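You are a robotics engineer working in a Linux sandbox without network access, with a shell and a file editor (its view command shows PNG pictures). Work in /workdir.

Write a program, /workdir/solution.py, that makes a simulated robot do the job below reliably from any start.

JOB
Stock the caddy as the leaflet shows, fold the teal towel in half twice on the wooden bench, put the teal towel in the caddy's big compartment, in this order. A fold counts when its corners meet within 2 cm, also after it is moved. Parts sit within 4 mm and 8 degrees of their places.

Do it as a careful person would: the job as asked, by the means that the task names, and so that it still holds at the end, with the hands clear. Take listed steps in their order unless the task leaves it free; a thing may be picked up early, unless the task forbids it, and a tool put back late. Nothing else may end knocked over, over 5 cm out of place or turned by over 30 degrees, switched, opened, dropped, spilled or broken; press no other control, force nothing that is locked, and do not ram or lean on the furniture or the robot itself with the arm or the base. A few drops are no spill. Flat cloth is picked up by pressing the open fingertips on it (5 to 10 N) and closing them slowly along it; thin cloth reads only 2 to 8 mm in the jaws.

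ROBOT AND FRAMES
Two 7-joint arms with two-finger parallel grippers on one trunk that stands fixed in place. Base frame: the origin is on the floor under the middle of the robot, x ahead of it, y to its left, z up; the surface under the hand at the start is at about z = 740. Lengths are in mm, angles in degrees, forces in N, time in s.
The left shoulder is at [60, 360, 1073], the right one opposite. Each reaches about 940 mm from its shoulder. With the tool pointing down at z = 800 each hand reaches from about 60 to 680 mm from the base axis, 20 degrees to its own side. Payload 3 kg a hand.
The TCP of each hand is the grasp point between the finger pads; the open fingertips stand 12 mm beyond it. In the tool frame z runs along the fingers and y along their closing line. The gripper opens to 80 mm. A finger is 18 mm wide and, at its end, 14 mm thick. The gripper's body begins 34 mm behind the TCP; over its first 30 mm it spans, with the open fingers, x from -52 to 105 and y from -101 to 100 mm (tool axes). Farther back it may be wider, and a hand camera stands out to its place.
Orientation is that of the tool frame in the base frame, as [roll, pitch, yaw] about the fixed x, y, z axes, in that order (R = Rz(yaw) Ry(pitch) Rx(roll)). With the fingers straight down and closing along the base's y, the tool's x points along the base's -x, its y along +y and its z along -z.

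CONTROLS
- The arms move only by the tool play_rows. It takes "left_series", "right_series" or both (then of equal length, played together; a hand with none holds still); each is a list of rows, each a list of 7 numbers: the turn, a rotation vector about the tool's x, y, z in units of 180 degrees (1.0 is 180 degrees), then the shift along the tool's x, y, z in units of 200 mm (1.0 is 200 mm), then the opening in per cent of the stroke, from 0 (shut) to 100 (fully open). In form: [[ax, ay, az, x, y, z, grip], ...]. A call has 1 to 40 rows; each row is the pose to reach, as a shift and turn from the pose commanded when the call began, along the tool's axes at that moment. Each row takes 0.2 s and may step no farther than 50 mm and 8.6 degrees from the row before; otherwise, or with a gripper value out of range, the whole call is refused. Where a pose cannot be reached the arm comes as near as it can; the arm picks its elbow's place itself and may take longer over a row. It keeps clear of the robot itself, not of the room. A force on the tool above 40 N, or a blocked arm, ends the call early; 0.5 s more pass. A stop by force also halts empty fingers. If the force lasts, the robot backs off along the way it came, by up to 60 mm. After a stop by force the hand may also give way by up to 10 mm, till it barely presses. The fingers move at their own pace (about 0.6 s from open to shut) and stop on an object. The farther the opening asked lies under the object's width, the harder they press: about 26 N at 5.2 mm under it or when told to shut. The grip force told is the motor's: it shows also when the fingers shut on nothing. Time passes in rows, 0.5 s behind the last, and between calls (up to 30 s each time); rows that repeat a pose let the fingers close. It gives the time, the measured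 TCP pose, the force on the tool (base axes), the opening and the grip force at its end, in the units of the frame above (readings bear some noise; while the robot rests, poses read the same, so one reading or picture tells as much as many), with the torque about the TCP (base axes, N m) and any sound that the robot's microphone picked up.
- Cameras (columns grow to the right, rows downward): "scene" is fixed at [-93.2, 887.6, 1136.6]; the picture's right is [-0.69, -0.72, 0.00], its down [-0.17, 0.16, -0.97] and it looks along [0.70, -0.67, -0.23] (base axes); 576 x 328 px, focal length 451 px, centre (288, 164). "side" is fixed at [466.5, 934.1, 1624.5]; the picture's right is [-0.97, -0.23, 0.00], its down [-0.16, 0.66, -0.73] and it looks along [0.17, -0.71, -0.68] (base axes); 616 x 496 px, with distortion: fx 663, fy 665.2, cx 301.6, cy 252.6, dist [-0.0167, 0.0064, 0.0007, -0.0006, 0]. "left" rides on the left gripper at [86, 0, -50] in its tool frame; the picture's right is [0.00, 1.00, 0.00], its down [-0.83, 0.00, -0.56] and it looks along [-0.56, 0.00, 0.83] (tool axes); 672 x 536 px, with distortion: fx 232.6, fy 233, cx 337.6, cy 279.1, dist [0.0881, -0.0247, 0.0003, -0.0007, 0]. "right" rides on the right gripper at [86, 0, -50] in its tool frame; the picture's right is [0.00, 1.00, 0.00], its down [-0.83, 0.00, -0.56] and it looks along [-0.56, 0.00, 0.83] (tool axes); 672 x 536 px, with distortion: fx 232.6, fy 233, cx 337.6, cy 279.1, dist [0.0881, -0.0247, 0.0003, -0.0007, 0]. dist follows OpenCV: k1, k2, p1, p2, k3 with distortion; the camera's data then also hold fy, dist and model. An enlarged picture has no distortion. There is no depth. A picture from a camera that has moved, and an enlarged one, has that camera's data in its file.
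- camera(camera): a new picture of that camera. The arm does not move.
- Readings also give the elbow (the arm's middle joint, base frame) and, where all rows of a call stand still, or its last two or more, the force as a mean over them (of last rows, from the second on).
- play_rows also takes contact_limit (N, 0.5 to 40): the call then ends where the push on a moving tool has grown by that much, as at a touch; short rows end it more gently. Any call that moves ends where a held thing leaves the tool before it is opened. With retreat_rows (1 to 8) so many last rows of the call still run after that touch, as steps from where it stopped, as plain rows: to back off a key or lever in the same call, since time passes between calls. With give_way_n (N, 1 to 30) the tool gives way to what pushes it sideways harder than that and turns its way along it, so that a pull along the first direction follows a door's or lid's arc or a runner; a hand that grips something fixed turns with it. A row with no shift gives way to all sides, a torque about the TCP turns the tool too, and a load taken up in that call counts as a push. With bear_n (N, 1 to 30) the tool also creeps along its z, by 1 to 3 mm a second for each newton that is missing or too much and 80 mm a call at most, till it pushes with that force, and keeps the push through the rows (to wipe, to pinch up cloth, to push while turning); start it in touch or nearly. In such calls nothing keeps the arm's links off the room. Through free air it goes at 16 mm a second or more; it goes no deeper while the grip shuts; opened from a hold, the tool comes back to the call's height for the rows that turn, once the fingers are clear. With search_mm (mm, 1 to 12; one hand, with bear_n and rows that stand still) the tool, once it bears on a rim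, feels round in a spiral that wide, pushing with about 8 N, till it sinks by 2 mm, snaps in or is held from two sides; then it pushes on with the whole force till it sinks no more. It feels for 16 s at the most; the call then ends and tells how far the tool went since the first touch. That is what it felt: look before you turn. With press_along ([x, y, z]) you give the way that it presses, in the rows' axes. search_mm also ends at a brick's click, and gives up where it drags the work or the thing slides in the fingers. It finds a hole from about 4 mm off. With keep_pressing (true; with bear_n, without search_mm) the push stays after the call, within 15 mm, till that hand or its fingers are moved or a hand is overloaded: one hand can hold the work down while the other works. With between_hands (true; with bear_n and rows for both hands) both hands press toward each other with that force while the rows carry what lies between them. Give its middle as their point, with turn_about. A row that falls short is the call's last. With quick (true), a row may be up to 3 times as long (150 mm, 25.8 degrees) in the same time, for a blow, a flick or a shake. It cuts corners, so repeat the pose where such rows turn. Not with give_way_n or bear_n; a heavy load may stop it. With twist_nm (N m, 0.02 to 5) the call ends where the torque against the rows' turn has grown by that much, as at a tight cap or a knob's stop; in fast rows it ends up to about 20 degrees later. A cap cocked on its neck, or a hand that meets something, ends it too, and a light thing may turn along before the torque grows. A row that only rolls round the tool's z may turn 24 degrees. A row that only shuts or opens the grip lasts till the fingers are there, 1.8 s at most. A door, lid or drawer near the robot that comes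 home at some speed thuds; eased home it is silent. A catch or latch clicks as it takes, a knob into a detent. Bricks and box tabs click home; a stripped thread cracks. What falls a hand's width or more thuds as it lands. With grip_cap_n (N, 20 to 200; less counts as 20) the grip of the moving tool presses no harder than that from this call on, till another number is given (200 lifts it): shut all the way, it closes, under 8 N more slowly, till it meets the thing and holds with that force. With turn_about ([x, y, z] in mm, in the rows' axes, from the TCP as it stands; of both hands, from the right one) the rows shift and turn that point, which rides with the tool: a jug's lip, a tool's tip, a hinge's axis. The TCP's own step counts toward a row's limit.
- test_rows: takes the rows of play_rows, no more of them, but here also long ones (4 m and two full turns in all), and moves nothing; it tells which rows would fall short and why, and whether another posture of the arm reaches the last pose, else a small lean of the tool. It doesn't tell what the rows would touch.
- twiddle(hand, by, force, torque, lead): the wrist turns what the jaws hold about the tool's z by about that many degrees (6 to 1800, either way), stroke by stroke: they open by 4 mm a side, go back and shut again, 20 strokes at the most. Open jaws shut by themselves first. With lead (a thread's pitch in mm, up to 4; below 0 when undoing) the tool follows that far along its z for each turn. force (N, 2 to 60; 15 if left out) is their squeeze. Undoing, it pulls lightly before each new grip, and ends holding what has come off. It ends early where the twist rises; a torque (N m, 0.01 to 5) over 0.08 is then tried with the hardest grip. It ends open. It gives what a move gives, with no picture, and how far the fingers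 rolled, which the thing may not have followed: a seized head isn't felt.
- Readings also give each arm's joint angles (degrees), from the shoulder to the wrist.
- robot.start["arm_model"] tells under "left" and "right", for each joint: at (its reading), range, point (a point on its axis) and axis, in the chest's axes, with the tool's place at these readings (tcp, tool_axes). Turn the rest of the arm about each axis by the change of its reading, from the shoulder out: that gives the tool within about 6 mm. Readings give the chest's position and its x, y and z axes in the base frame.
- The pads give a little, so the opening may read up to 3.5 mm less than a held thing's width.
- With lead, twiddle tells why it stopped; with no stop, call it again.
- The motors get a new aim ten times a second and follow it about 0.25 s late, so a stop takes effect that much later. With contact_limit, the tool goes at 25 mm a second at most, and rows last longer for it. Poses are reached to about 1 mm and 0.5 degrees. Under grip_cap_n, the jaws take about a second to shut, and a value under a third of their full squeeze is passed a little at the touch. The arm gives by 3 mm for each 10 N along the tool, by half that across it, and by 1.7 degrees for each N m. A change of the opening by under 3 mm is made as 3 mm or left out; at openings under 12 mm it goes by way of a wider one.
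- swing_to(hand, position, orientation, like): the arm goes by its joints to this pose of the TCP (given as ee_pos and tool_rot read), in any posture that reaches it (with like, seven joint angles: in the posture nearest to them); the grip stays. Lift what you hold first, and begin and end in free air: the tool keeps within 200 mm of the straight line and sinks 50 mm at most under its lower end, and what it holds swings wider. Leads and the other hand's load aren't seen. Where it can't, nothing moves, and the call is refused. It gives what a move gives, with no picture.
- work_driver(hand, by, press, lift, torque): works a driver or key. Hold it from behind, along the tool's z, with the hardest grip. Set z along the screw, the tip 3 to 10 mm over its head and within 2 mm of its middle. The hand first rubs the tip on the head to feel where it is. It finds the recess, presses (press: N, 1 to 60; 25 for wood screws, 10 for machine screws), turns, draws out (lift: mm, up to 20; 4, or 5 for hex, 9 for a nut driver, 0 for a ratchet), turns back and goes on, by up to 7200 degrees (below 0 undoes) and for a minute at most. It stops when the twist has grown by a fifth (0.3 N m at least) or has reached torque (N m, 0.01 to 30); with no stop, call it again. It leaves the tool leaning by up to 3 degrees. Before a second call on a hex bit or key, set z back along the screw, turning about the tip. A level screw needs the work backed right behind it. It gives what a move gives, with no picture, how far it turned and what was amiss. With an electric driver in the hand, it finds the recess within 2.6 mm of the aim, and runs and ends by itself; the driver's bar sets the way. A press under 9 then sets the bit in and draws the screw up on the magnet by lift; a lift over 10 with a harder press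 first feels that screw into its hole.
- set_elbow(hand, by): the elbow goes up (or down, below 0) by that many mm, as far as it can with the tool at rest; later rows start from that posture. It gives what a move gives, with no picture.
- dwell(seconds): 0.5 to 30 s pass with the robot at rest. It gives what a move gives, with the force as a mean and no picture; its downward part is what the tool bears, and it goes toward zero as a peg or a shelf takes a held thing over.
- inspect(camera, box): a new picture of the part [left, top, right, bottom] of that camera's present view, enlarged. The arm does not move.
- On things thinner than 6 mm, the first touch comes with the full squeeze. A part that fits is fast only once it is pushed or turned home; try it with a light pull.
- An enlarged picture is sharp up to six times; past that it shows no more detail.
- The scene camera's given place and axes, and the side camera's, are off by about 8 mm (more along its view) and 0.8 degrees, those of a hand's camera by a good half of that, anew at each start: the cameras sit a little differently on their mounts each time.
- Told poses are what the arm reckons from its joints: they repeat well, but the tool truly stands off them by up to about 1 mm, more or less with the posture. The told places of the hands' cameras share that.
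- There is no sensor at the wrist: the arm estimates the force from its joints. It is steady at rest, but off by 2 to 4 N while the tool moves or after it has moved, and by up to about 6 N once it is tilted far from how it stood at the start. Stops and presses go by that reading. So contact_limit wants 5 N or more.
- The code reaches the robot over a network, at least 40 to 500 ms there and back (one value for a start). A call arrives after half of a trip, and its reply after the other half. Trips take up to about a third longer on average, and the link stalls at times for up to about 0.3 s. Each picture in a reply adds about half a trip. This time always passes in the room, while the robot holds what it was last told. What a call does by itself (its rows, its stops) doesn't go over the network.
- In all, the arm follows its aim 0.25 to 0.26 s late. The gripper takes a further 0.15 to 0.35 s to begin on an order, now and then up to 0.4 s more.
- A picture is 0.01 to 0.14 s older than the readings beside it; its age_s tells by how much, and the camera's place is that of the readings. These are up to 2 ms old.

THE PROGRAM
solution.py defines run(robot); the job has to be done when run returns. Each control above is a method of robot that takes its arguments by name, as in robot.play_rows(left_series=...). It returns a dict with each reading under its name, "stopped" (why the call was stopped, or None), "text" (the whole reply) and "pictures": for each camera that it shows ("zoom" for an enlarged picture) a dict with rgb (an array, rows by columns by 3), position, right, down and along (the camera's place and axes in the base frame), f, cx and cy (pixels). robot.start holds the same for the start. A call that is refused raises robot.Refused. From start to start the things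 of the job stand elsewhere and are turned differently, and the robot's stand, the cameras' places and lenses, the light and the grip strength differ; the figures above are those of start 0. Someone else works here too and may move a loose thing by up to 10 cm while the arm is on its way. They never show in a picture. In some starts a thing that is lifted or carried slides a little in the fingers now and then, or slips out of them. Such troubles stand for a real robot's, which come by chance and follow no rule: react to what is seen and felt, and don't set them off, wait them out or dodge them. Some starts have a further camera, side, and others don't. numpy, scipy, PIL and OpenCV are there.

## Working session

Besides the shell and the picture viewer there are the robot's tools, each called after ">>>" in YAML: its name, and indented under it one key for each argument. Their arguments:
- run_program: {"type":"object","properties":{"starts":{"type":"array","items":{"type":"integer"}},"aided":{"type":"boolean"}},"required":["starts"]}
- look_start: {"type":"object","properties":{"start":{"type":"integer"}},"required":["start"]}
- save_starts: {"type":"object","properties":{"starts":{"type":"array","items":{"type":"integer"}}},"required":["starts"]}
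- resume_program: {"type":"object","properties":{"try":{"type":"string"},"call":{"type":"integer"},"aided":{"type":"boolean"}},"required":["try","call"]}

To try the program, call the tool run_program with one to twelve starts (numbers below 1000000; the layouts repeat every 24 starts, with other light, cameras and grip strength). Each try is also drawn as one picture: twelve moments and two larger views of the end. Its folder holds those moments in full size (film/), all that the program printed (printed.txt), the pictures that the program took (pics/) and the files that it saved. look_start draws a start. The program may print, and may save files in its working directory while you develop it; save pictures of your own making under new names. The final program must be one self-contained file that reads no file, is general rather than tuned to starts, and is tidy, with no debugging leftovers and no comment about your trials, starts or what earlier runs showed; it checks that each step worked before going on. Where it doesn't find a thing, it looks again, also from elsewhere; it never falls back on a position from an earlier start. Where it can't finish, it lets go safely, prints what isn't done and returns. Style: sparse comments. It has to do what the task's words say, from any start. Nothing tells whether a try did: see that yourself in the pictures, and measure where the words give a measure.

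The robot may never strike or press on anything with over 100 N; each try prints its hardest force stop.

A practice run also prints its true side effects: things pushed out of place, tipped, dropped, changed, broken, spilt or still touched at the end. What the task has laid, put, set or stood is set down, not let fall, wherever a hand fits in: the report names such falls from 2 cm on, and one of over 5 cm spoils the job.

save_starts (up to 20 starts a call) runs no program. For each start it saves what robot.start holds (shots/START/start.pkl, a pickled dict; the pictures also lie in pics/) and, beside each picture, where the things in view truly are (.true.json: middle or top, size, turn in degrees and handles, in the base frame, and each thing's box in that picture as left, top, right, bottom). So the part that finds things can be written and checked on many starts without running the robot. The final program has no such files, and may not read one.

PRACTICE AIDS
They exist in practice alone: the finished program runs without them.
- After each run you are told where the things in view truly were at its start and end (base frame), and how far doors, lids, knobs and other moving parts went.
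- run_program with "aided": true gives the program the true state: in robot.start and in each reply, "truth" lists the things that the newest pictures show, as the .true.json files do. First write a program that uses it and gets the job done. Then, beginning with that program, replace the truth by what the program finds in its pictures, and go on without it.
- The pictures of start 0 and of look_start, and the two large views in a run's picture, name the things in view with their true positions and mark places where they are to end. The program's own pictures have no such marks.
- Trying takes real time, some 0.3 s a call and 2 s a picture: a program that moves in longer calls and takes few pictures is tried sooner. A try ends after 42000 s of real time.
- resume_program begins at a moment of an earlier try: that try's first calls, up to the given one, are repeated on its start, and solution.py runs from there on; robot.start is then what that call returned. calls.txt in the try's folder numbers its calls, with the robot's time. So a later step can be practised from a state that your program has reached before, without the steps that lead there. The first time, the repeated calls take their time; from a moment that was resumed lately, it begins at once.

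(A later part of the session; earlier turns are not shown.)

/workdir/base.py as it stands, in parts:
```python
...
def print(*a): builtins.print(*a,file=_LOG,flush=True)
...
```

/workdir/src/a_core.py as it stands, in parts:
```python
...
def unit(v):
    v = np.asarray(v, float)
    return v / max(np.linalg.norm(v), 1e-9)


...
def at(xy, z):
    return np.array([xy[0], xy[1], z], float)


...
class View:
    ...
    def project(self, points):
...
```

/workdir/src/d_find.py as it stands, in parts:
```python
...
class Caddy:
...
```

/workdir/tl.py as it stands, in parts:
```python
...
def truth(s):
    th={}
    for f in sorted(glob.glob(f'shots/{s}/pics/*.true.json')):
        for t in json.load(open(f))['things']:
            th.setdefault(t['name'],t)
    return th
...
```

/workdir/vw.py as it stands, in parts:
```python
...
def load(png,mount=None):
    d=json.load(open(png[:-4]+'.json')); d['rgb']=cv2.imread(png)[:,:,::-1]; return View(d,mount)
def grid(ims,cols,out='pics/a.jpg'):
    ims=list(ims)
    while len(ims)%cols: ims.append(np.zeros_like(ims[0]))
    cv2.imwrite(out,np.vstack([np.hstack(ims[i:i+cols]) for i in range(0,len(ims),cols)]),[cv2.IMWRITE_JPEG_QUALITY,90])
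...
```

```bash
cd /workdir && cat src/c_outline.py src/d_find.py
```

```text
# ---------------------------------------------------------------- the towel's outline

def resample(line, step=2.0):
    closed = np.vstack([line, line[:1]])
    closed = ndimage.gaussian_filter1d(closed[:-1].astype(float), 1.5, axis=0, mode="wrap")
    closed = np.vstack([closed, closed[:1]])
    s = np.r_[0, np.cumsum(np.linalg.norm(np.diff(closed, axis=0), axis=1))]
    t = np.arange(0, s[-1], step)
    return np.column_stack([np.interp(t, s, closed[:, 0]), np.interp(t, s, closed[:, 1])])


def fit_line(points):
    middle = points.mean(0)
    way = np.linalg.svd(points - middle, full_matrices=False)[2][0]
    way = way if way @ (points[-1] - points[0]) > 0 else -way
    return middle, way, float(np.abs((points - middle) @ leftward(way)).max())


def crossing(p, u, q, v):
    return p + u * ((q - p) @ leftward(v)) / (u @ leftward(v))


class Outline:
    """The towel's outline on the bench, counterclockwise, a point every 2 mm."""

    def __init__(self, line):
        self.points = resample(line)
        self.area = float(cv2.contourArea(self.points.astype(np.float32)))
        m = cv2.moments(self.points.astype(np.float32))
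        self.middle = np.array([m["m10"], m["m01"]]) / max(m["m00"], 1e-6)

    def run(self, index, start, end):
        """The points from `start` to `end` mm along the outline, counted from a point."""
        steps = np.arange(start // 2, end // 2, 1 if end > start else -1).astype(int)
        return self.points[(index + steps) % len(self.points)]

    def depth(self, p):
        return cv2.pointPolygonTest(self.points.astype(np.float32), (float(p[0]), float(p[1])), True)

    def straight(self, index, side):
        """How far an edge runs on from a corner without a kink."""
        length = 40
        while length < 320:
            if fit_line(self.run(index, side * 6, side * (length + 10)))[2] > 3 + 0.035 * length:
                break
            if fit_line(self.run(index, side * (length - 30), side * (length + 10)))[2] > 3.5:
                break
            length += 6
        return length

    def corners(self):
        """Sharp corners between straight edges, the likeliest true corner first."""
        p = self.points
        ahead, behind = np.roll(p, -9, 0) - p, p - np.roll(p, 9, 0)
        bend = np.degrees(np.arctan2(behind[:, 0] * ahead[:, 1] - behind[:, 1] * ahead[:, 0], (ahead * behind).sum(1)))
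        found = []
        for i in np.flatnonzero((bend > 50) & (bend == ndimage.maximum_filter1d(bend, 17, mode="wrap"))):
            (pa, ua, ra), (pb, ub, rb) = fit_line(self.run(i, 6, 36)), fit_line(self.run(i, -6, -36))
            angle = np.degrees(np.arccos(np.clip(ua @ ub, -1, 1)))
            if not 35 < angle < 135:
                continue
            tip = crossing(pa, ua, pb, ub)
            edges = {side: self.straight(i, side) for side in (1, -1)}
            doubt = abs(angle - 85) / 15 + dist(tip, p[i]) / 3 + (ra + rb) / 2
            score = (min(max(edges.values()), 120) + min(min(edges.values()), 120)) / 50 - doubt
            found.append(dict(index=i, tip=tip, inward=unit(ua + ub), angle=angle, edges=edges, score=score))
        return sorted(found, key=lambda c: -c["score"])

    def edge_at(self, index, along):
        """The edge's point `along` mm from a point, and the way into the cloth there."""
        middle, way, _ = fit_line(self.run(index, along - 34, along + 34))
        return middle, leftward(way)


def towel_outline(view, plan):
    mask = plan.draw(view, tealness(view.rgb), BENCH_Z + 2) > 0.4
    line = plan.outline(cv2.morphologyEx(mask.astype(np.uint8), cv2.MORPH_OPEN, np.ones((3, 3), np.uint8)))
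    if line is None or cv2.contourArea(line.astype(np.float32)) < 4000:
        return None
    return Outline(line)


# ---------------------------------------------------------------- fitting shapes to pictures

# hue from, hue to, saturation from, saturation to
COLOURS = dict(red=(-10, 9, 125, 255), orange=(14, 29, 130, 255), yellow=(41, 66, 105, 255),
               green=(110, 150, 70, 255), blue=(200, 240, 70, 255), purple=(258, 302, 42, 160),
               pink=(-45, -3, 28, 118))
TONES = dict(red=(1, 0, 0), orange=(1, 0.3, 0), yellow=(1, 1, 0), green=(0, 1, 0), blue=(-0.2, 0.3, 1),
             purple=(0.7, 0.3, 1), pink=(1, 0.7, 0.8))


def showing(view, colour):
    hue, saturation, value = cv2.split(cv2.cvtColor(cv2.GaussianBlur(view.rgb, (0, 0), 0.7), cv2.COLOR_RGB2HSV_FULL))
    first, last, pale, deep = COLOURS[colour]
    fits = (hue * (360 / 256) - first) % 360 <= last - first
    return (fits & (saturation >= pale) & (saturation <= deep) & (value > 45)).astype(np.float32)


def arc(middle, radius, a=(1, 0, 0), b=(0, 1, 0), half=180.0):
    t = np.radians(np.linspace(-half, half, 6 + int(radius * half / 80)))
    return middle + radius * (np.outer(np.cos(t), a) + np.outer(np.sin(t), b))


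def stroke(a, b, step):
    return np.linspace(a, b, 2 + int(dist(a, b) / step))


def shift(way, step, count):
    return np.r_[np.multiply(way, step), 0, 0, 0], count


def swivel(axis, step, count):
    return np.r_[0, 0, 0, np.multiply(axis, step)], count


def seek(view, edges, pivot, moves):
    """Tries so many steps of each move either way and lays the edges on the picture's.

    An edge is a line and the change of colour toward its left, or None where any change will do.
    Returns the pivot's new place, the turn about it, and how clearly the edges stand out there."""
    points = np.vstack([line for line, _ in edges])
    ahead = np.vstack([np.gradient(line, axis=0) for line, _ in edges])
    tones = np.vstack([np.tile(np.zeros(3) if tone is None else unit(tone), (len(line), 1)) for line, tone in edges])
    seen = view.shows(points)
    if seen.sum() < 12:
        return pivot, np.eye(3), 0.0
    points, ahead, tones = points[seen], ahead[seen], tones[seen].astype(np.float32)
    uv = view.project(points)
    along = view.project(points + 0.1 * ahead) - uv
    along = (along / np.maximum(np.linalg.norm(along, axis=1, keepdims=True), 1e-9)).astype(np.float32)
    steps, counts = np.array([m[0] for m in moves]), [m[1] for m in moves]
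    pixels_per_step = np.abs(steps[:, :3]).max() * view.f[0] / dist(pivot, view.eye)

    def scores(tries, slopes):
        turns = Rotation.from_rotvec(tries[:, 3:], degrees=True).as_matrix()
        q = view.project((points - pivot) @ turns.transpose(0, 2, 1) + (pivot + tries[:, :3])[:, None])
        du, dv = (cv2.remap(s, q.astype(np.float32), None, cv2.INTER_LINEAR) for s in slopes)
        change = du * along[:, 1:] - dv * along[:, :1]
        size = np.where(tones.any(1), (change * tones).sum(2), np.linalg.norm(change, axis=2))
        return np.sqrt(np.maximum(size, 0)).mean(1)

    best = np.zeros(6)
    for scale in (1, 0.45, 0.2, 0.08):
        slopes = view.slopes(max(0.6, 0.4 * scale * pixels_per_step))
        grid = np.stack(np.meshgrid(*[np.arange(-n, n + 1) for n in counts]), -1).reshape(-1, len(moves))
        tries = best + scale * grid @ steps
        best, counts = tries[scores(tries, slopes).argmax()], [2] * len(moves)
    astray = [np.r_[view.axes[:, :2] @ toward(angle) * 7, 0, 0, 0] for angle in range(0, 360, 30)]
    fit, *others = scores(best + np.array([np.zeros(6), *astray]), slopes)
    return pivot + best[:3], Rotation.from_rotvec(best[3:], degrees=True).as_matrix(), float(fit / np.median(others))


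# ---------------------------------------------------------------- the caddy

# along the caddy, across it, height of the top, inner and outer radius
SOCKETS = dict(red=(-45, 107, 784.6, 7.1, 11.5), yellow=(0, 107, 784.6, 7.1, 11.5), green=(45, 107, 784.6, 7.1, 11.5),
               blue=(-108, 107, 784.6, 19, 23), orange=(108, 107, 784.6, 19, 23),
               purple=(108, 20, 761.7, 22, 26), pink=(108, -76, 761.7, 22, 26))
WALLS = [((-143.7, -133.6), (143.7, -133.6)), ((143.7, -133.6), (143.7, 133.6)), ((143.7, 133.6), (-143.7, 133.6)),
         ((-143.7, 133.6), (-143.7, -133.6)), ((-143.7, 77.8), (143.7, 77.8)), ((73.6, -133.6), (73.6, 77.8))]
FLOOR_Z, WALL_Z = 744.0, 774.0


class Caddy:
    def __init__(self, xy, yaw):
        self.xy, self.yaw = np.array(xy[:2], float), float(yaw)

    def point(self, along, across, z):
        return at(self.xy + along * toward(self.yaw) + across * toward(self.yaw + 90), z)

    def socket(self, colour):
        return self.point(*SOCKETS[colour][:3])

    def mouth(self, colour):
        inner, outer = (arc(self.socket(colour), r) for r in SOCKETS[colour][3:])
        return [(inner[::-1], TONES[colour]), (outer, TONES[colour])]

    def walls(self, aside=0.0):
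        return [stroke(*[self.point(*(end + aside * leftward(unit(np.subtract(b, a)))), WALL_Z) for end in (a, b)], 11)
                for a, b in WALLS]

    def fitted(self, view, step=1.5, count=4):
        edges = [edge for colour in SOCKETS for edge in self.mouth(colour)]
        edges += [(line, (-1, -1, -1)) for line in self.walls(1.25)]
        edges += [(line, None if i < 4 else (1, 1, 1)) for i, line in enumerate(self.walls(-1.25))]
        moves = [shift((1, 0, 0), step, count), shift((0, 1, 0), step, count), swivel(UP, step / 2.2, count)]
        middle, turn, clarity = seek(view, edges, self.point(0, 0, WALL_Z), moves)
        return Caddy(middle, self.yaw + heading(turn[:, 0])), clarity


def spot_caddy(view):
    """Where the sockets' colours make the caddy's pattern, or None."""
    plan = Plan((350, -550), (1200, 700), 3.0)
    signs = {}
    for colour, (_, _, z, _, radius) in SOCKETS.items():
        share = cv2.GaussianBlur(plan.draw(view, showing(view, colour), z - 4), (0, 0), radius / 4)
        signs[colour] = np.sqrt(np.maximum(share, 0))
    best = 0, None
    for yaw in range(0, 360, 3):
        offsets = {c: np.round(Caddy((0, 0), yaw).socket(c)[:2] / plan.pitch).astype(int) for c in SOCKETS}
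        votes = sum(np.roll(signs[c], -offsets[c], (0, 1)) for c in SOCKETS)
        peak = np.unravel_index(votes.argmax(), votes.shape)
        if votes[peak] > best[0]:
            best = votes[peak], Caddy(plan.xy[peak], yaw)
    note("caddy votes", best[0])
    return best[1].fitted(view, 2.5, 6)[0] if best[0] > 3 else None


def socket_marks(view, caddy, step):
    rough = caddy.fitted(view, step, 5)[0]
    moves = [shift((1, 0, 0), step / 2, 5), shift((0, 1, 0), step / 2, 5)]
    fits = {c: seek(view, rough.mouth(c), rough.socket(c), moves) for c in SOCKETS if view.shows(rough.socket(c), 25)}
    return [(view, colour, view.project(middle)) for colour, (middle, _, clarity) in fits.items() if clarity > 1.5]


def find_mount(views, caddy):
    """The camera's mounting error that makes all views agree on the sockets, and their usual miss in pixels."""
    usual = np.array([5, 5, 5, 0.5, 0.5, 0.5])

    def misses(x):
        for view in views:
            view.remount(x[:6] * usual)
        guess = Caddy(x[6:8], x[8])
        return np.concatenate([view.project(guess.socket(colour)) - uv for view, colour, uv in marks] + [0.2 * x[:6]])

    x = np.r_[np.zeros(6), caddy.xy, caddy.yaw]
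    for step in (2.5, 1.0):
        marks = [mark for view in views for mark in socket_marks(view, Caddy(x[6:8], x[8]), step)]
        if len(marks) < 4 * len(views):
            return np.zeros(6), caddy, np.inf
        for scale in (3.0, 0.4):
            x = least_squares(misses, x, loss="cauchy", f_scale=scale).x
        miss = float(np.percentile(np.abs(misses(x)), 85))
    note("marks", len(marks))
    return x[:6] * usual, Caddy(x[6:8], x[8]), miss


# ---------------------------------------------------------------- brushes, bottles and jars

@dataclass
class Kind:
    """A round part; heights count along its axis from the end that goes into the socket."""
    name: str
    sides: list     # radius, from, to
    rims: list      # radius, height, facing up (1), down (-1) or neither (0)
    painted: list   # radius, from, to
    held_at: float
    width: float
    opening: float
    tilts: tuple


BRUSH = Kind("brush", [(6.25, 2, 101), (8.5, 107, 121), (10.5, 135, 148), (5, 154, 154)],
             [(6.25, 0, -1), (6.25, 102, 0), (8.5, 121, 0)], [(6.25, 4, 98)], 79, 12.5, 26, (62,))
BOTTLE = Kind("bottle", [(17.8, 2, 84), (11, 95, 106), (7.5, 107, 122)],
              [(17.8, 0, -1), (17.8, 84, 1), (11, 94, 0), (11, 106, 1), (7.5, 122, 1)],
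              [(17.8, 2, 28), (16, 80, 88)], 104, 22, 40, (0, 15, 30, 42, 52, -15, -30, -42, -52))
JAR = Kind("jar", [(20.7, 2, 35), (22, 37, 48)], [(20.7, 0, -1), (22, 36, 0), (22, 48, 1)],
           [(22, 38, 48)], 41, 44, 60, (0, 15, -15, -30, -42, -52))
KINDS = dict(red=BRUSH, yellow=BRUSH, green=BRUSH, blue=BOTTLE, orange=BOTTLE, purple=JAR, pink=JAR)


class Part:
    def __init__(self, colour, foot, axis=UP):
        self.colour, self.kind = colour, KINDS[colour]
        self.foot, self.axis = np.array(foot, float), unit(axis)
        self.upright = self.axis[2] > 0.7

    def point(self, height):
        return self.foot + height * self.axis

    def lines(self, eye):
        off = eye - self.foot
        level = off @ self.axis
        a = unit(off - level * self.axis)
        b = np.cross(self.axis, a)
        half = lambda radius: np.arccos(min(radius / max(off @ a, 1e-6), 1))
        lines = [arc(self.point(h), r, a, b, 180 if facing * (level - h) > 0 else np.degrees(half(r)) + 1)
                 for r, h, facing in self.kind.rims]
        for r, low, high in self.kind.sides:
            if high > low and off @ a > 1.3 * r:
                for side in (1, -1):
                    out = r * (a * np.cos(half(r)) + side * b * np.sin(half(r)))
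                    lines.append(stroke(self.point(low) + out, self.point(high) + out, 3))
        return lines

    def fitted(self, view, moves, height):
        middle, turn, clarity = seek(view, [(line, None) for line in self.lines(view.eye)], self.point(height), moves)
        axis = turn @ self.axis
        return Part(self.colour, middle - height * axis, axis), clarity

    def settled(self, view, step=1.5, count=5):
        """Fitted as something that rests on a level surface."""
        moves = [shift((1, 0, 0), step, count), shift((0, 1, 0), step, count)]
        return self.fitted(view, moves + [swivel(UP, step, 4)] * (not self.upright), self.kind.held_at)

    def paint(self, view, mask, feet):
        """For each of these places of the foot, how well the part's colour fills its shape and stops beside it."""
        sight = unit(feet.mean(0) - view.eye)
        b = unit(np.cross(self.axis, sight))
        a = np.cross(self.axis, b)
        spots = [(h, r) for r, low, high in self.kind.painted for h in np.linspace(low, high, 2 + int(high - low) // 9)]
        inner = [h * self.axis + r * (k * b + np.sqrt(1 - k * k) * a) for h, r in spots for k in (-0.7, 0, 0.7)]
        outer = [h * self.axis + (r + 5) * k * b for h, r in spots for k in (-1, 1)]
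        share = lambda points: view.sample(mask, feet[:, None] + np.array(points)).mean(1)
        return share(inner) - share(outer)

    def seen(self, view, mask=None):
        return self.paint(view, showing(view, self.colour) if mask is None else mask, self.foot[None])[0] > 0.35

    def cloud(self):
        a = unit(np.cross(self.axis, (0.6, 0.8, 0.01)))
        b = np.cross(self.axis, a)
        return np.vstack([arc(self.point(h), r, a, b)[::2] for r, low, high in self.kind.sides
                          for h in np.arange(high, low - 1, -14)])


def spot_part(view, colour, caddy):
    """The likeliest place of a loose part in this view, standing or lying, or None."""
    mask = showing(view, colour)
    socket = np.vstack([arc(at(caddy.socket(colour), z), SOCKETS[colour][4] + 7) for z in (FLOOR_Z, SOCKETS[colour][2])])
    if view.shows(socket, -150).all():
        cv2.fillConvexPoly(mask, cv2.convexHull(view.project(socket).astype(np.int32)), 0)
    kind = KINDS[colour]
    radius, low, high = kind.painted[-1]
    plan = Plan(caddy.xy - (330, 420), caddy.xy + (290, 700), 3.0)
    poses = [(UP, FLOOR_Z - 2)] * (kind is not BRUSH)
    poses += [(at(toward(a), 0), BENCH_Z + kind.sides[0][0] + 9 * (kind is BRUSH)) for a in range(0, 360, 10)]
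    near = cv2.dilate(mask, np.ones((5, 5), np.uint8))
    found = []
    for axis, z in poses:
        middle = axis * (low + high) / 2
        spots = plan.xy[plan.draw(view, near, z + middle[2]) > 0.5]
        if len(spots):
            spots = spots[::len(spots) // 1500 + 1]
            feet = np.column_stack([spots - middle[:2], np.full(len(spots), z)])
            scores = Part(colour, feet[0], axis).paint(view, mask, feet)
            found.append((scores.max() + 0.25 * axis[2], Part(colour, feet[scores.argmax()], axis)))
    found = [part for score, part in sorted(found, key=lambda f: -f[0])[:6] if score > 0.45]
    fits = [part.settled(view, 2.0) for part in found]
    fits = [(clarity + 0.3 * part.upright, part) for part, clarity in fits if part.seen(view, mask)]
    return max(fits, key=lambda f: f[0])[1] if fits else None
```

```bash
cd /workdir && cat t_p1.py t_plan.py q15.py tl.py vw.py
```

```text
exec(open('vw.py').read())
from tl import truth
import pickle,time
np.set_printoptions(precision=1,suppress=True,linewidth=170)
C=pickle.load(open('cal040.pkl','rb')); ims=[]
for s in (1,2,3,5,7,11,16,17):
    m,xy,yaw=C[s,'left']; c=Caddy(xy,yaw); fs=sorted(glob.glob(f'runs/040_start{s}/pics/*_left.png'))[-4:]; vs=[load(f,m) for f in fs]; T=truth(s); print('==',s,end=' '); t=time.time()
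    im=[v.rgb[:,:,::-1].copy() for v in vs]
    for k in KINDS:
        p=spot_part(vs[0],k,c); tr=np.array(T[k+' '+KINDS[k].name]['centre'])
        if p is None: print(k,'NONE',end=' '); continue
        half={'brush':77,'bottle':61,'jar':24}[p.kind.name]
        print(k[:2],p.point(half)-tr,'' if p.upright else round(heading(p.axis)),'%.2f'%p.paint(vs[0],showing(vs[0],k),p.foot[None])[0],end=' ')
        for v,i in zip(vs,im):
            for l in p.lines(v.eye):
                for uv in v.project(l[v.shows(l)]): cv2.circle(i,tuple(np.round(uv*8).astype(int)),5,(255,0,255),-1,cv2.LINE_AA,3)
    print(round(time.time()-t,1))
    if s in(5,16): ims+=im[1:]
grid(ims,3)
exec(open('vw.py').read())
from tl import truth
import itertools
SOCK={'blue':(-108,107.5),'red':(-45,107.5),'yellow':(0,107.5),'green':(45,107.5),'orange':(108,107.5),'purple':(108,20.5),'pink':(108,-75.5)}
KIND=dict(blue='bottle',orange='bottle',red='brush',yellow='brush',green='brush',purple='jar',pink='jar')
PROFILE=dict(bottle=[(18,84),(11,106),(8,122)],brush=[(6.5,102),(10.5,148),(6,154)],jar=[(22,48)])
HAND=np.array([(0,0,-73,25,101,37),(-40,0,-66,12,18,19),(91,0,-66,18,18,18),(50,0,-85,30,8,16),(0,0,-200,44,44,90),(0,65,-130,35,30,20)],float)
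def post(xy,prof,z0=744):
    out=[];lo=20
    for r,top in prof:
        for z in np.arange(top,lo,-14): out+= [at(xy+r*toward(a),z0+z) for a in range(0,360,30 if r>12 else 60)]+[at(xy,z0+z)]
        lo=top
    return np.array(out)
def room(hand,p,R,w,obs):
    f=[(0,s*(w/2+7),1,9,7,11) for s in(1,-1)]+[(0,s*(w/2+14),-24,12,9,13) for s in(1,-1)]
    B=np.vstack([HAND,f]); q=(obs-p)@R
    d=np.linalg.norm(np.maximum(np.abs(q[:,None]-B[:,:3])-B[:,3:],0),axis=2).min()
    d=min(d,(p[2]+HAND[:,:3]@R[2]-HAND[:,3:]@np.abs(R[2])).min()-748)
    W=wrist(hand,p,R); u=unit(SHOULDER[hand]-W); t=np.clip((obs-W)@u,0,400)
    return min(d,np.linalg.norm(obs-W-t[:,None]*u,axis=1).min()-65,W[2]-65-745)
def twist(hand,p,R):
    o=(wrist(hand,p,R)-(p-207*R[:,2]))@R; t=heading(o)
    return (t+225)%360-225 if hand==LEFT else (t+135)%360-135
def best(hand,p,tilt,w,obs,yaws=None):
    az=heading(p[:2]-SHOULDER[hand][:2]); b=(-99,0,0,0)
    for yaw in (yaws if yaws is not None else az+np.arange(-180,180,10)):
        R=tool(yaw,tilt); s=slack(hand,p,R)+7; t=twist(hand,p,R)*(1 if hand==LEFT else -1)
        if s<b[0] or not -200<t<110: continue
        if R[:,2]@unit(p-SHOULDER[hand])<-0.2: continue
        r=room(hand,p,R,w,obs); sc=min(r,s*0.6)
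        if sc>b[0]: b=(sc,r,s,wrap(yaw-az))
    return b
def scene(c,yaw,placed):
    P=lambda g:c+g[0]*toward(yaw)+g[1]*toward(yaw+90)
    o=[at(P((u,v)),770) for u in range(-145,146,12) for v in(-135,81,135)]+[at(P((u,v)),770) for v in range(-135,136,12) for u in(-145,73,145)]
    o=[np.array(o)]
    for k,g in SOCK.items():
        if KIND[k]!='jar': o.append(post(P(g),[(23 if KIND[k]=='bottle' else 11.5,41)]))
        if k in placed: o.append(post(P(g),PROFILE[KIND[k]]))
    return np.vstack(o),P
GR=dict(brush=(744+110+5,(70,),27),bottle=(850+6,(0,15,30,45,55,-15,-30,-45,-55),38),jar=(785+5,(0,15,30,40,50,-15,-30,-40,-50),58))
def solve(s,hands,shift=(0,0),turn=0):
    t=truth(s); c0=np.array(t['grey caddy']['centre'][:2]); c=c0+shift; yaw=t['grey caddy']['yaw']+turn
    leaf=np.array([[c0[0]+205+.58*z,c0[1]+y,740+z] for z in range(0,270,20) for y in range(-200,201,20)])
    placed=[];out=[]
    for group in (('red','yellow','green'),('blue','orange'),('purple','pink')):
        P=scene(c,yaw,[])[1]
        for k in (group if dist(P(SOCK[group[0]]),SHOULDER[LEFT][:2])>dist(P(SOCK[group[-1]]),SHOULDER[LEFT][:2]) else group[::-1]):
            obs=np.vstack([scene(c,yaw,placed)[0],leaf]); z,tilts,w=GR[KIND[k]]; p=at(P(SOCK[k]),z); obs=obs[np.linalg.norm(obs-p,axis=1)<450]
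            res=[]
            for hand in hands:
                if KIND[k]=='brush' and hand==RIGHT: continue
                res.append(max((best(hand,p,ti,w,obs)+(ti,hand[0]) for ti in tilts)))
                if res[-1][0]>9: break
            out.append((k,max(res))); placed.append(k)
    return out
if __name__=='__main__':
  for s in range(24):
    o=solve(s,(LEFT,RIGHT))
    print(s,' | '.join('%s %s r%d s%d y%d t%d'%(k[:2],b[5],b[1],b[2],b[3],b[4]) for k,b in o if b[0]<9 or b[5]=='r'),flush=True)
DEV_TOWEL=False
def run(robot):
    robot = Spy(robot); h = Hands(robot)
    h.move({RIGHT: [To([560, -380, 1080], tool(0, -10))], LEFT: [To([600, 170, 1090], tool(0, 0))]})
    h.look(RIGHT)
    c = spot_caddy(h.look(LEFT)); note(c.xy, c.yaw)
    for hand in (RIGHT, LEFT):
        other = LEFT if hand == RIGHT else RIGHT
        h.travel(other, To([400, SHOULDER[other][1] * 1.5, 1050], tool(0)))
        views = []
        for turn, tilt, far in ((-55, -10, 280), (0, -15, 260), (55, -10, 280), (0, 15, 400)):
            h.travel(hand, viewpoint(hand, c.point(15, 25, 774), far, turn, tilt)); views.append(h.look(hand))
        h.mount[hand], c, miss = find_mount(views, c); note(hand, h.mount[hand], c.xy, c.yaw, miss * 100)
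    h.travel(LEFT, viewpoint(LEFT, at(c.xy + [20, 320], 760), 370, 0, -15)); h.look(LEFT)
    t = robot.truth["red brush"]["centre"]
    for p, R in ((at(t, 860), tool(0, -28)), (at(t, 860) + [132, 36, 40], tool(0, 0)), (at(robot.truth["blue bottle"]["centre"], 920), tool(0, 42))):
        h.travel(LEFT, To(p, R, 40)); h.look(LEFT)
    path = route(LEFT, h.now(LEFT), To(at(c.socket("red"), 830), tool(bearing(LEFT, c.socket("red")), 62), 40), 1000)
    for w in path: w.grip = 40; w.R = h.R(LEFT) if w.R is None else w.R
    r = robot.test_rows(left_series=h.rows(LEFT, path)); note({k: v for k, v in r.items() if k != "truth"})
import json,glob,pickle,sys
import numpy as np
def truth(s):
    th={}
    for f in sorted(glob.glob(f'shots/{s}/pics/*.true.json')):
        for t in json.load(open(f))['things']:
            th.setdefault(t['name'],t)
    return th
if __name__=='__main__':
  for s in range(24):
    d=pickle.load(open(f'shots/{s}/start.pkl','rb'))
    print('==',s,list(d['pictures']),d['left_ee_pos'],d['left_tool_rot'],d['right_ee_pos'],d['right_tool_rot'],d['chest position'], 'scene',d['pictures']['scene']['position'], d['pictures']['left']['rgb'].shape, d['pictures']['left']['f'])
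    for n,t in sorted(truth(s).items()):
        print('   ',n,{k:v for k,v in t.items() if k not in('name','box','corners','foot_top_z')})
import glob,json,re,sys
exec("".join(open(f).read() for f in sorted(glob.glob('/workdir/src/*.py'))))
def load(png,mount=None):
    d=json.load(open(png[:-4]+'.json')); d['rgb']=cv2.imread(png)[:,:,::-1]; return View(d,mount)
def grid(ims,cols,out='pics/a.jpg'):
    ims=list(ims)
    while len(ims)%cols: ims.append(np.zeros_like(ims[0]))
    cv2.imwrite(out,np.vstack([np.hstack(ims[i:i+cols]) for i in range(0,len(ims),cols)]),[cv2.IMWRITE_JPEG_QUALITY,90])
def topdown(v,c,r,pitch=1.0,z=742):
    pl=Plan(np.array(c[:2])-r,np.array(c[:2])+r,pitch); im=pl.draw(v,v.rgb,z)[:,:,::-1].copy()
    return im,(lambda p:tuple(int(round(x)) for x in ((np.array(p[:2])-pl.low)/pitch)[::-1]))
```

```bash
cd /workdir && cat lq5.py q10.py lq7.py q12.py q7.py lq4.py; ls runs/040_start5 runs/040_start5/pics; cat shots/5/pics/000_left.true.json | head -c 2500
```

```text
def press(h, xy, yaw, opening, push=7):
    R = leaning(RIGHT, at(xy, 755), tool(yaw))
    h.rise(RIGHT, 830)
    h.go(RIGHT, To(at(xy, 850), R, opening))
    h.go(RIGHT, To(at(xy, BENCH_Z + 19)), step=22)
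    h.go(RIGHT, To(), To(), To(), bear_n=push, press_along=[float(v) for v in -R[2]])

def shove(h, *ways, push=7, step=18):
    now = h.now(RIGHT)
    h.go(RIGHT, *[To(at(xy, now.p[2]), tool(yaw)) for xy, yaw in ways], step=step, turn=6, bear_n=push, press_along=[float(v) for v in -now.R[2]])
    note("shoved", h.p(RIGHT))

def survey(h, c0):
    o = towel_outline(top_view(h, c0 + [170, 150], 1010), Plan(c0 - 60, c0 + [480, 420]))
    note("area", round(o.area / 295 ** 2, 2), [(c["tip"].round().tolist(), round(c["score"], 1)) for c in o.corners() if c["score"] > 0])
    return o
def run(robot):
    robot = Spy(robot); h = Hands(robot)
    b = robot.truth["wooden bench"]["top"]; c0 = np.array([b[0] - 405, b[1] - 615]); x0, y0 = c0
    o = survey(h, c0); c = o.corners()[0]
    X = min(x0 + 200, 750)
    press(h, c["tip"] + 58 * c["inward"], heading(-c["inward"]) % 360, 66)
    shove(h, ([X, y0 + 170], 90), ([X, y0 + 24], 90), ([X, y0 + 24], 90))
    robot.camera(camera=RIGHT)
    shove(h, ([X, y0 + 300], 90))
    A = np.array([X, y0 + 358])
    o = survey(h, c0)
    for side in (1, -1):
        if side == 1:
            P = np.array([X - 38, y0 + 165]); press(h, P, 0 + 90 - 90, 76) if 0 else press(h, P, 0, 76)
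            shove(h, ([X - 20, y0 + 190], -90), ([X - 20, y0 + 24], -90), ([X - 20, y0 + 24], -90))
            robot.camera(camera="scene")
            shove(h, ([X - 20, y0 + 250], -90))
        else:
            press(h, np.array([X - 20, y0 + 150]), -90, 76)
            shove(h, ([X - 20, y0 + 160], 0), ([X - 10, y0 + 160], 90), ([X - 10, y0 + 30], 90), ([X - 10, y0 + 30], 90))
            robot.camera(camera=RIGHT)
            shove(h, ([X - 10, y0 + 260], 90))
        o = survey(h, c0)

def slide_to(h, P, Q, turn, opening=76):
    yaw = wrap(2 * (-turn / 2)) / 2
    press(h, P, -turn / 2, opening)
    shove(h, (Q, turn / 2), (Q, turn / 2))

def edge_tool(hand, tip):
    return about("y", -tip) @ (tool(-90, 10) if hand == LEFT else tool(90))

def tips(pl, pr, z, tip, grip=None, back=0):
    return {k: To(at(p, z) - (12 + back) * edge_tool(k, tip)[:, 2], edge_tool(k, tip), grip) for k, p in ((LEFT, pl), (RIGHT, pr))}

def together(h, *ways, **kw):
    return h.move({k: [w[k] for w in ways] for k in SHOULDER}, **kw)
def run(robot):
    robot = Spy(robot); h = Hands(robot)
    c0 = np.array([525., -615.]); x0, y0 = c0
    h.look(RIGHT); c = true_corners(h); mid = c.mean(0)
    turn = -(wrap(4 * heading(c[1] - c[0] + c[2] - c[3])) / 4)
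    slide_to(h, mid, np.array([x0 - 27 + 146, y0 + 185]), turn)
    survey(h, c0); c = true_corners(h); c = c[np.argsort(c[:, 0])[:2]]; R, L = c[np.argsort(c[:, 1])]
    pl, pr = np.array([x0 - 1, L[1] - 22]), np.array([x0 - 1, R[1] + 22]); inset = np.array([x0 - 1 - L[0], x0 - 1 - R[0]]); note(L, R)
    w = tips(pl, pr, 742, 40, 70, 130)
    swing(h, LEFT, w[LEFT].p + [0, 0, 40], w[LEFT].R, [65, 62, -20, 85, -50, 10, 18])
    together(h, w, tips(pl, pr, 742, 40, 70, 35))
    together(h, tips(pl, pr, 742, 40, 70), step=12)
    note(h.read["left_joint angles"], h.read["right_joint angles"])
    together(h, *[tips(pl, pr, 742, 40, 0)] * 3); note("held", h.width(LEFT), h.width(RIGHT))
    h.look(LEFT); h.look(RIGHT)
    yl = pl[1]; span = 291.5 - 44
    w = lambda x, z, tip: tips([x0 + x, yl], [x0 + x, yl - span], z, tip)
    together(h, w(-5, 790, 35), w(-10, 900, 25), w(-20, 1030, 15), w(-70, 1020, 15), w(-70, 885, 15), w(30, 880, 20), w(140, 875, 35), step=30)
    note(h.read["left_joint angles"], h.read["right_joint angles"]); h.look(LEFT)
    together(h, w(120, 835, 30), w(90, 810, 25), step=20)
    h.look(LEFT); h.look(RIGHT)
    cs = np.array(robot.truth["teal towel"]["own_corners"]); c = cs[np.argsort(cs[:, 2])[:2], :2]; R, L = c[np.argsort(c[:, 1])]
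    u = unit(R - L); v = leftward(u); m = (L + R) / 2
    pl = m - u * span / 2 + v * (inset[0] + 3); pr = m + u * span / 2 + v * (inset[1] + 3)
    together(h, tips(pl + v * 18, pr + v * 18, 778, 28), tips(pl, pr, 752, 30), step=15)
    h.look(LEFT)
    together(h, *[tips(pl, pr, 752, 30, 60)] * 3, tips(pl, pr, 762, 30, 60, 50), step=20)
    h.go(LEFT, To([x0 - 60, y0 + 520, 1030]))
    survey(h, c0); gaps(true_corners(h))
def run(robot):
    robot = Spy(robot); h = Hands(robot)
    c0 = np.array([525., -415.]); x0, y0 = c0
    r, l = strip(h, c0)
    mid = (r.mean(0) + l.mean(0)) / 2; half = dist(r.mean(0), mid)
    over = 27
    slide(h, RIGHT, mid, np.array([x0 + 110, y0 - over + half]), tool(0), turn=90 - heading(l.mean(0) - mid), opening=76, level=744)
    r, l = strip(h, c0, (130, 100))
    R = rolled(45); x = r[0, 0] * 0.56 + r[1, 0] * 0.44
    g = np.array([x, y0 - 1, 743]) - 12 * R[:, 2]
    h.go(RIGHT, To(g - R[:, 2] * 60 + [0, 0, 20], R, 70), To(g - R[:, 2] * 30))
    h.go(RIGHT, To(g), step=12)
    h.look(RIGHT)
    note("holds", h.set_grip(RIGHT, 0), h.read["right_ft_force"])
    h.look(RIGHT)
    inset = y0 - 1 - r[:, 1].mean()
    T = l[0] * 0.56 + l[1] * 0.44 - [0, inset]; S = np.array([x, y0 - 1])
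    def tip(xy, z, a):
        R = rolled(a); return To(at(xy, z) - 12 * R[:, 2], R)
    h.go(RIGHT, tip(S + (T - S) * 0.03, 775, 40), tip(S + (T - S) * 0.2, 830, 25), tip(S + (T - S) * 0.5, 855, 0), tip(S + (T - S) * 0.72, 835, -15), step=20)
    h.look(RIGHT); robot.camera(camera="side")
    h.go(RIGHT, tip(S + (T - S) * 0.92, 790, -18), tip(T, 756, -18), step=15)
    h.look(RIGHT); robot.camera(camera="side")
    h.set_grip(RIGHT, 60)
    h.look(RIGHT)
    h.go(RIGHT, To(h.p(RIGHT) + [0, 10, 50]), step=15)
    top_view(h, c0 + [110, 200], 900); gaps(np.array(robot.truth["teal towel"]["own_corners"]))

def quad(o):
    box = cv2.boxPoints(cv2.minAreaRect(o.points.astype(np.float32)))
    cs = o.corners()
    out = []
    for b in box:
        c = min(cs, key=lambda c: dist(c["tip"], b))
        out.append(c["tip"] if dist(c["tip"], b) < 25 else b)
    return np.array(out, float)

def strip(h, c0, at_=(130, 160), z=960):
    o = towel_outline(top_view(h, c0 + at_, z), Plan(c0 - 60, c0 + [450, 400]))
    q = quad(o); q = q[np.argsort(q[:, 1])]
    r, l = q[:2], q[2:]; r = r[np.argsort(r[:, 0])]; l = l[np.argsort(l[:, 0])]
    note("right end", r, "left end", l)
    return r, l

def rolled(angle):
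    return about("x", angle) @ tool(0)
runs/040_start5:
calls.txt
film
film.png
log.txt
pics
printed.txt
solution.py

runs/040_start5/pics:
000_left.json
000_left.png
000_right.json
000_right.png
000_scene.json
000_scene.png
000_side.json
000_side.png
002_right.json
002_right.png
003_left.json
003_left.png
007_right.json
007_right.png
010_right.json
010_right.png
012_right.json
012_right.png
015_right.json
015_right.png
019_left.json
019_left.png
022_left.json
022_left.png
025_left.json
025_left.png
027_left.json
027_left.png
030_left.json
030_left.png
032_left.json
032_left.png
035_left.json
035_left.png
037_left.json
037_left.png
{"time_s": 0.0, "things": [{"name": "grey caddy", "centre": [735.0, -21.0, 762.0], "size": [290.0, 270.0, 45.0], "yaw": -162.0, "tilt": 0, "foot_top_z": [740.0, 785.0], "box": [-37, 143, 279, 366]}, {"name": "green brush", "centre": [652.0, 275.0, 758.0], "size": [21.0, 21.0, 154.0], "yaw": -90.0, "tilt": 90, "foot_top_z": [748.0, 769.0], "box": [340, 169, 356, 281]}, {"name": "red brush", "centre": [652.0, 235.0, 758.0], "size": [21.0, 21.0, 154.0], "yaw": -90.0, "tilt": 90, "foot_top_z": [748.0, 769.0], "box": [311, 169, 328, 280]}, {"name": "yellow brush", "centre": [652.0, 195.0, 758.0], "size": [21.0, 21.0, 154.0], "yaw": -90.0, "tilt": 90, "foot_top_z": [748.0, 769.0], "box": [277, 169, 302, 280]}, {"name": "orange bottle", "centre": [821.0, 390.0, 801.0], "size": [36.0, 35.0, 122.0], "yaw": 63.0, "tilt": 0, "foot_top_z": [740.0, 862.0], "box": [399, 308, 436, 379]}, {"name": "blue bottle", "centre": [858.0, 201.0, 805.0], "size": [36.0, 35.0, 122.0], "yaw": -90.0, "tilt": 0, "foot_top_z": [744.0, 866.0], "box": [288, 325, 316, 396]}, {"name": "purple jar", "centre": [784.0, 199.0, 768.0], "size": [44.0, 43.0, 48.0], "yaw": -90.0, "tilt":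 0, "foot_top_z": [744.0, 792.0], "box": [284, 291, 314, 329]}, {"name": "pink jar", "centre": [784.0, 271.0, 768.0], "size": [44.0, 43.0, 48.0], "yaw": -90.0, "tilt": 0, "foot_top_z": [744.0, 792.0], "box": [330, 291, 358, 329]}, {"name": "teal towel", "centre": [709.0, -463.0, 763.0], "corners": [[760.0, -536.0, 741.0], [791.0, -425.0, 749.0], [597.0, -379.0, 743.0], [591.0, -436.0, 762.0]], "top_z": 802.0, "own_corners": [[725.0, -443.0, 741.0], [760.0, -536.0, 741.0], [735.0, -499.0, 793.0], [600.0, -396.0, 741.0]], "lies_open": 0.26}, {"name": "wooden bench", "top": [930.0, 0.0, 740.0], "size": [1230.0, 810.0], "yaw": -90.0}, {"name": "caddy's big compartment", "top": [759.0, 16.0, 744.0], "size": [214.0, 208.0], "yaw": -162.0}, {"name": "white drying tray", "centre": [730.0, 235.0, 749.0], "size": [130.0, 330.0, 19.0], "yaw": -90.0, "tilt": 0, "foot_top_z": [740.0, 759.0], "box": [262, 157, 371, 347]}]}
```

```bash
cd /workdir && cat > t_col.py <<'E'
exec(open('vw.py').read())
from tl import truth
import pickle
np.set_printoptions(precision=0,suppress=True,linewidth=170)
C=pickle.load(open('cal040.pkl','rb')); ims=[]
for s in (1,2,3,5,7,11,16,17):
    m,xy,yaw=C[s,'left']; c=Caddy(xy,yaw); fs=sorted(glob.glob(f'runs/040_start{s}/pics/*_left.png'))[-4:]; v=load(fs[0],m); T=truth(s)
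    hsv=cv2.cvtColor(v.rgb,cv2.COLOR_RGB2HSV_FULL).astype(np.float32); hsv[...,0]*=360/256
    def col(p): 
        u=np.round(v.project(np.array(p,float))).astype(int); return hsv[u[1],u[0]]
    pj=np.array(T['pink jar']['centre']); ob=np.array(T['orange bottle']['centre']); pu=np.array(T['purple jar']['centre'])
    a=unit(at((v.eye-pj)[:2],0)); b=unit(at((v.eye-ob)[:2],0))
    print(s,'pink top',col(pj+[0,0,24]),'side',col(pj+a*22+[0,0,18]),'body',col(pj+a*21+[0,0,-8]),'purple',col(pu+[0,0,24]),'orange low',col(ob+b*18+[0,0,-48]),'sh',col(ob+b*15+[0,0,27]),'tray',col(pj+[0,-36,-24]), 'bench',col(pj+[0,90,-28]))
    u=v.project(pj).astype(int); ims.append(cv2.resize(v.rgb[max(u[1]-110,0):max(u[1]-110,0)+220,max(u[0]-110,0):max(u[0]-110,0)+220,::-1],(440,440)))
grid(ims,4)
E
python3 t_col.py
```

```text
1 pink top [240.   1. 252.] side [326.  51. 194.] body [318.  12. 154.] purple [267.  80. 252.] orange low [ 28. 161. 125.] sh [ 31. 147. 238.] tray [167.  14. 184.] bench [ 38.  83. 211.]
2 pink top [  0.   0. 255.] side [356.  66. 200.] body [ 22.  52. 173.] purple [278.  76. 254.] orange low [ 25. 180. 129.] sh [ 30. 166. 243.] tray [ 45.  22. 188.] bench [ 34. 108. 226.]
3 pink top [332.  36. 253.] side [349.  65. 170.] body [  0.  30. 154.] purple [277.  82. 224.] orange low [ 25. 169. 130.] sh [ 27. 161. 223.] tray [ 34.  22. 160.] bench [ 31. 109. 194.]
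5 pink top [300.  16. 255.] side [349.  65. 193.] body [ 15.  34. 172.] purple [274.  79. 240.] orange low [ 27. 174. 155.] sh [ 30. 162. 238.] tray [ 55.  18. 174.] bench [ 34. 105. 201.]
7 pink top [335.  50. 235.] side [349.  79. 148.] body [  6.  49. 124.] purple [278.  84. 195.] orange low [ 22. 109. 105.] sh [ 25. 161. 196.] tray [ 37.  25. 156.] bench [ 31. 105. 177.]
11 pink top [300.  26. 255.] side [347.  69. 166.] body [ 20.  33. 141.] purple [271.  86. 245.] orange low [ 27. 185. 110.] sh [ 28. 162. 214.] tray [ 75.   7. 154.] bench [ 34.  99. 200.]
16 pink top [330.   2. 255.] side [354.  58. 195.] body [ 13.  40. 172.] purple [277.  72. 255.] orange low [ 25.  98. 154.] sh [ 28. 159. 252.] tray [ 60.  12. 184.] bench [ 32. 102. 227.]
17 pink top [ 60.   1. 255.] side [  3.  49. 207.] body [ 22.  40. 171.] purple [278.  71. 254.] orange low [ 27. 176. 148.] sh [ 31. 164. 247.] tray [ 65.  17. 190.] bench [ 37. 110. 221.]
```

View /workdir/pics/a.jpg

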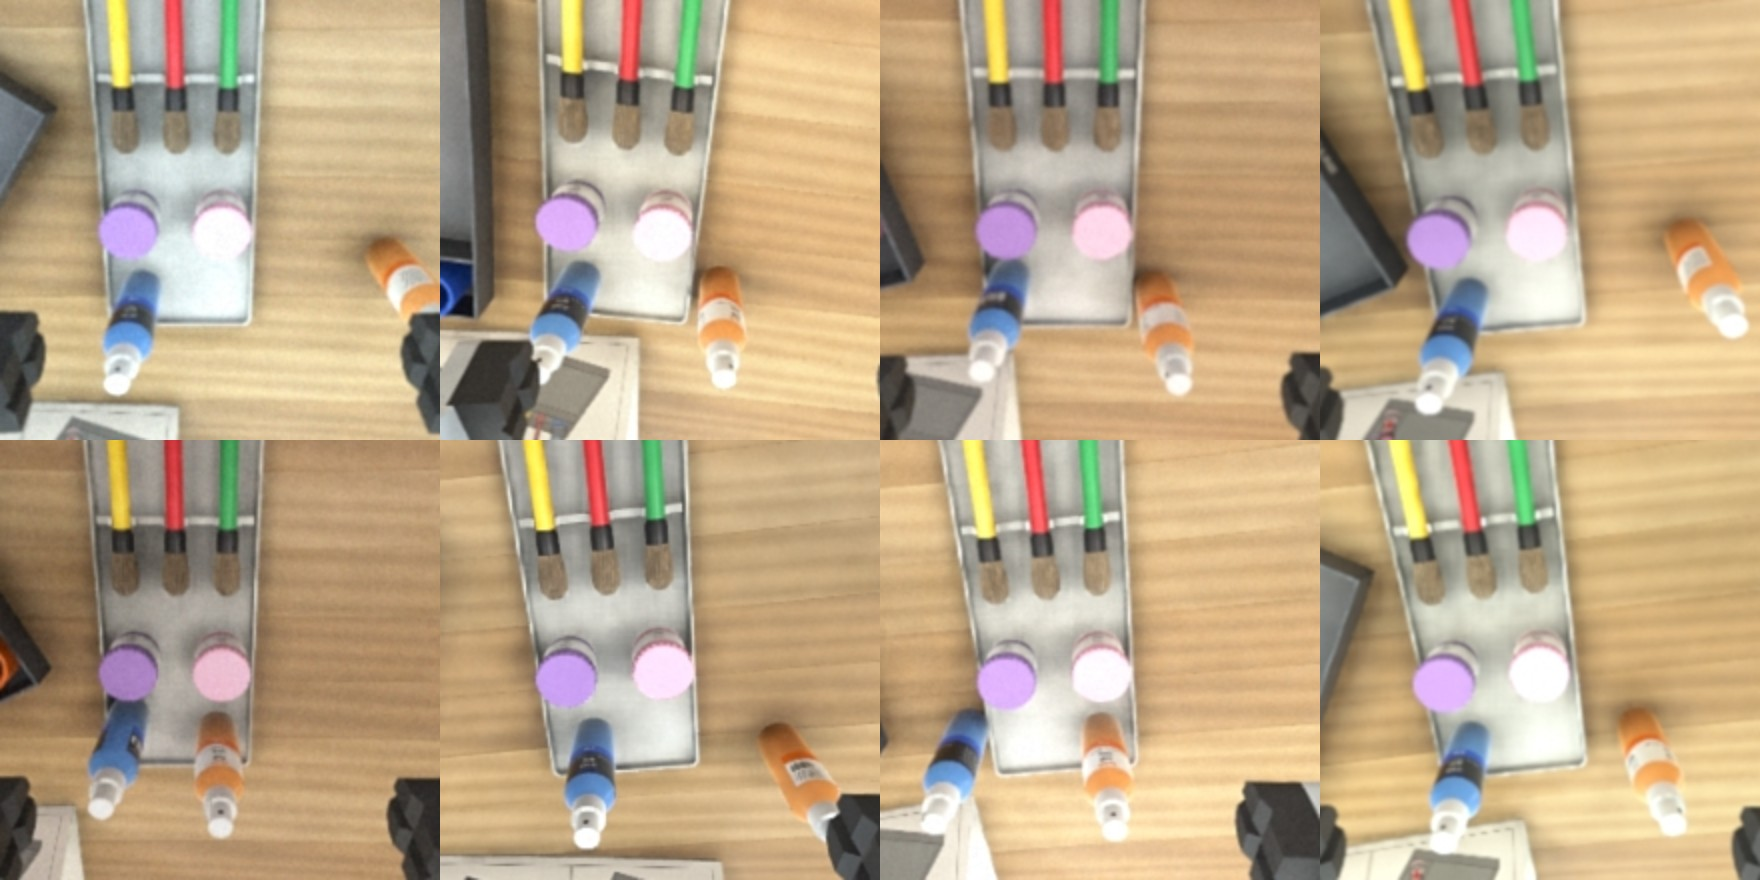

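```bash
cd /workdir && cat > t_be.py <<'E'
exec(open('vw.py').read())
ims=[cv2.resize(cv2.imread(f'runs/040_start{s}/pics/002_right.png'),None,fx=.7,fy=.7) for s in (1,2,3,5,7,11,16,17)]
grid(ims,4)
E
python3 t_be.py
```

```text
(no output)
```

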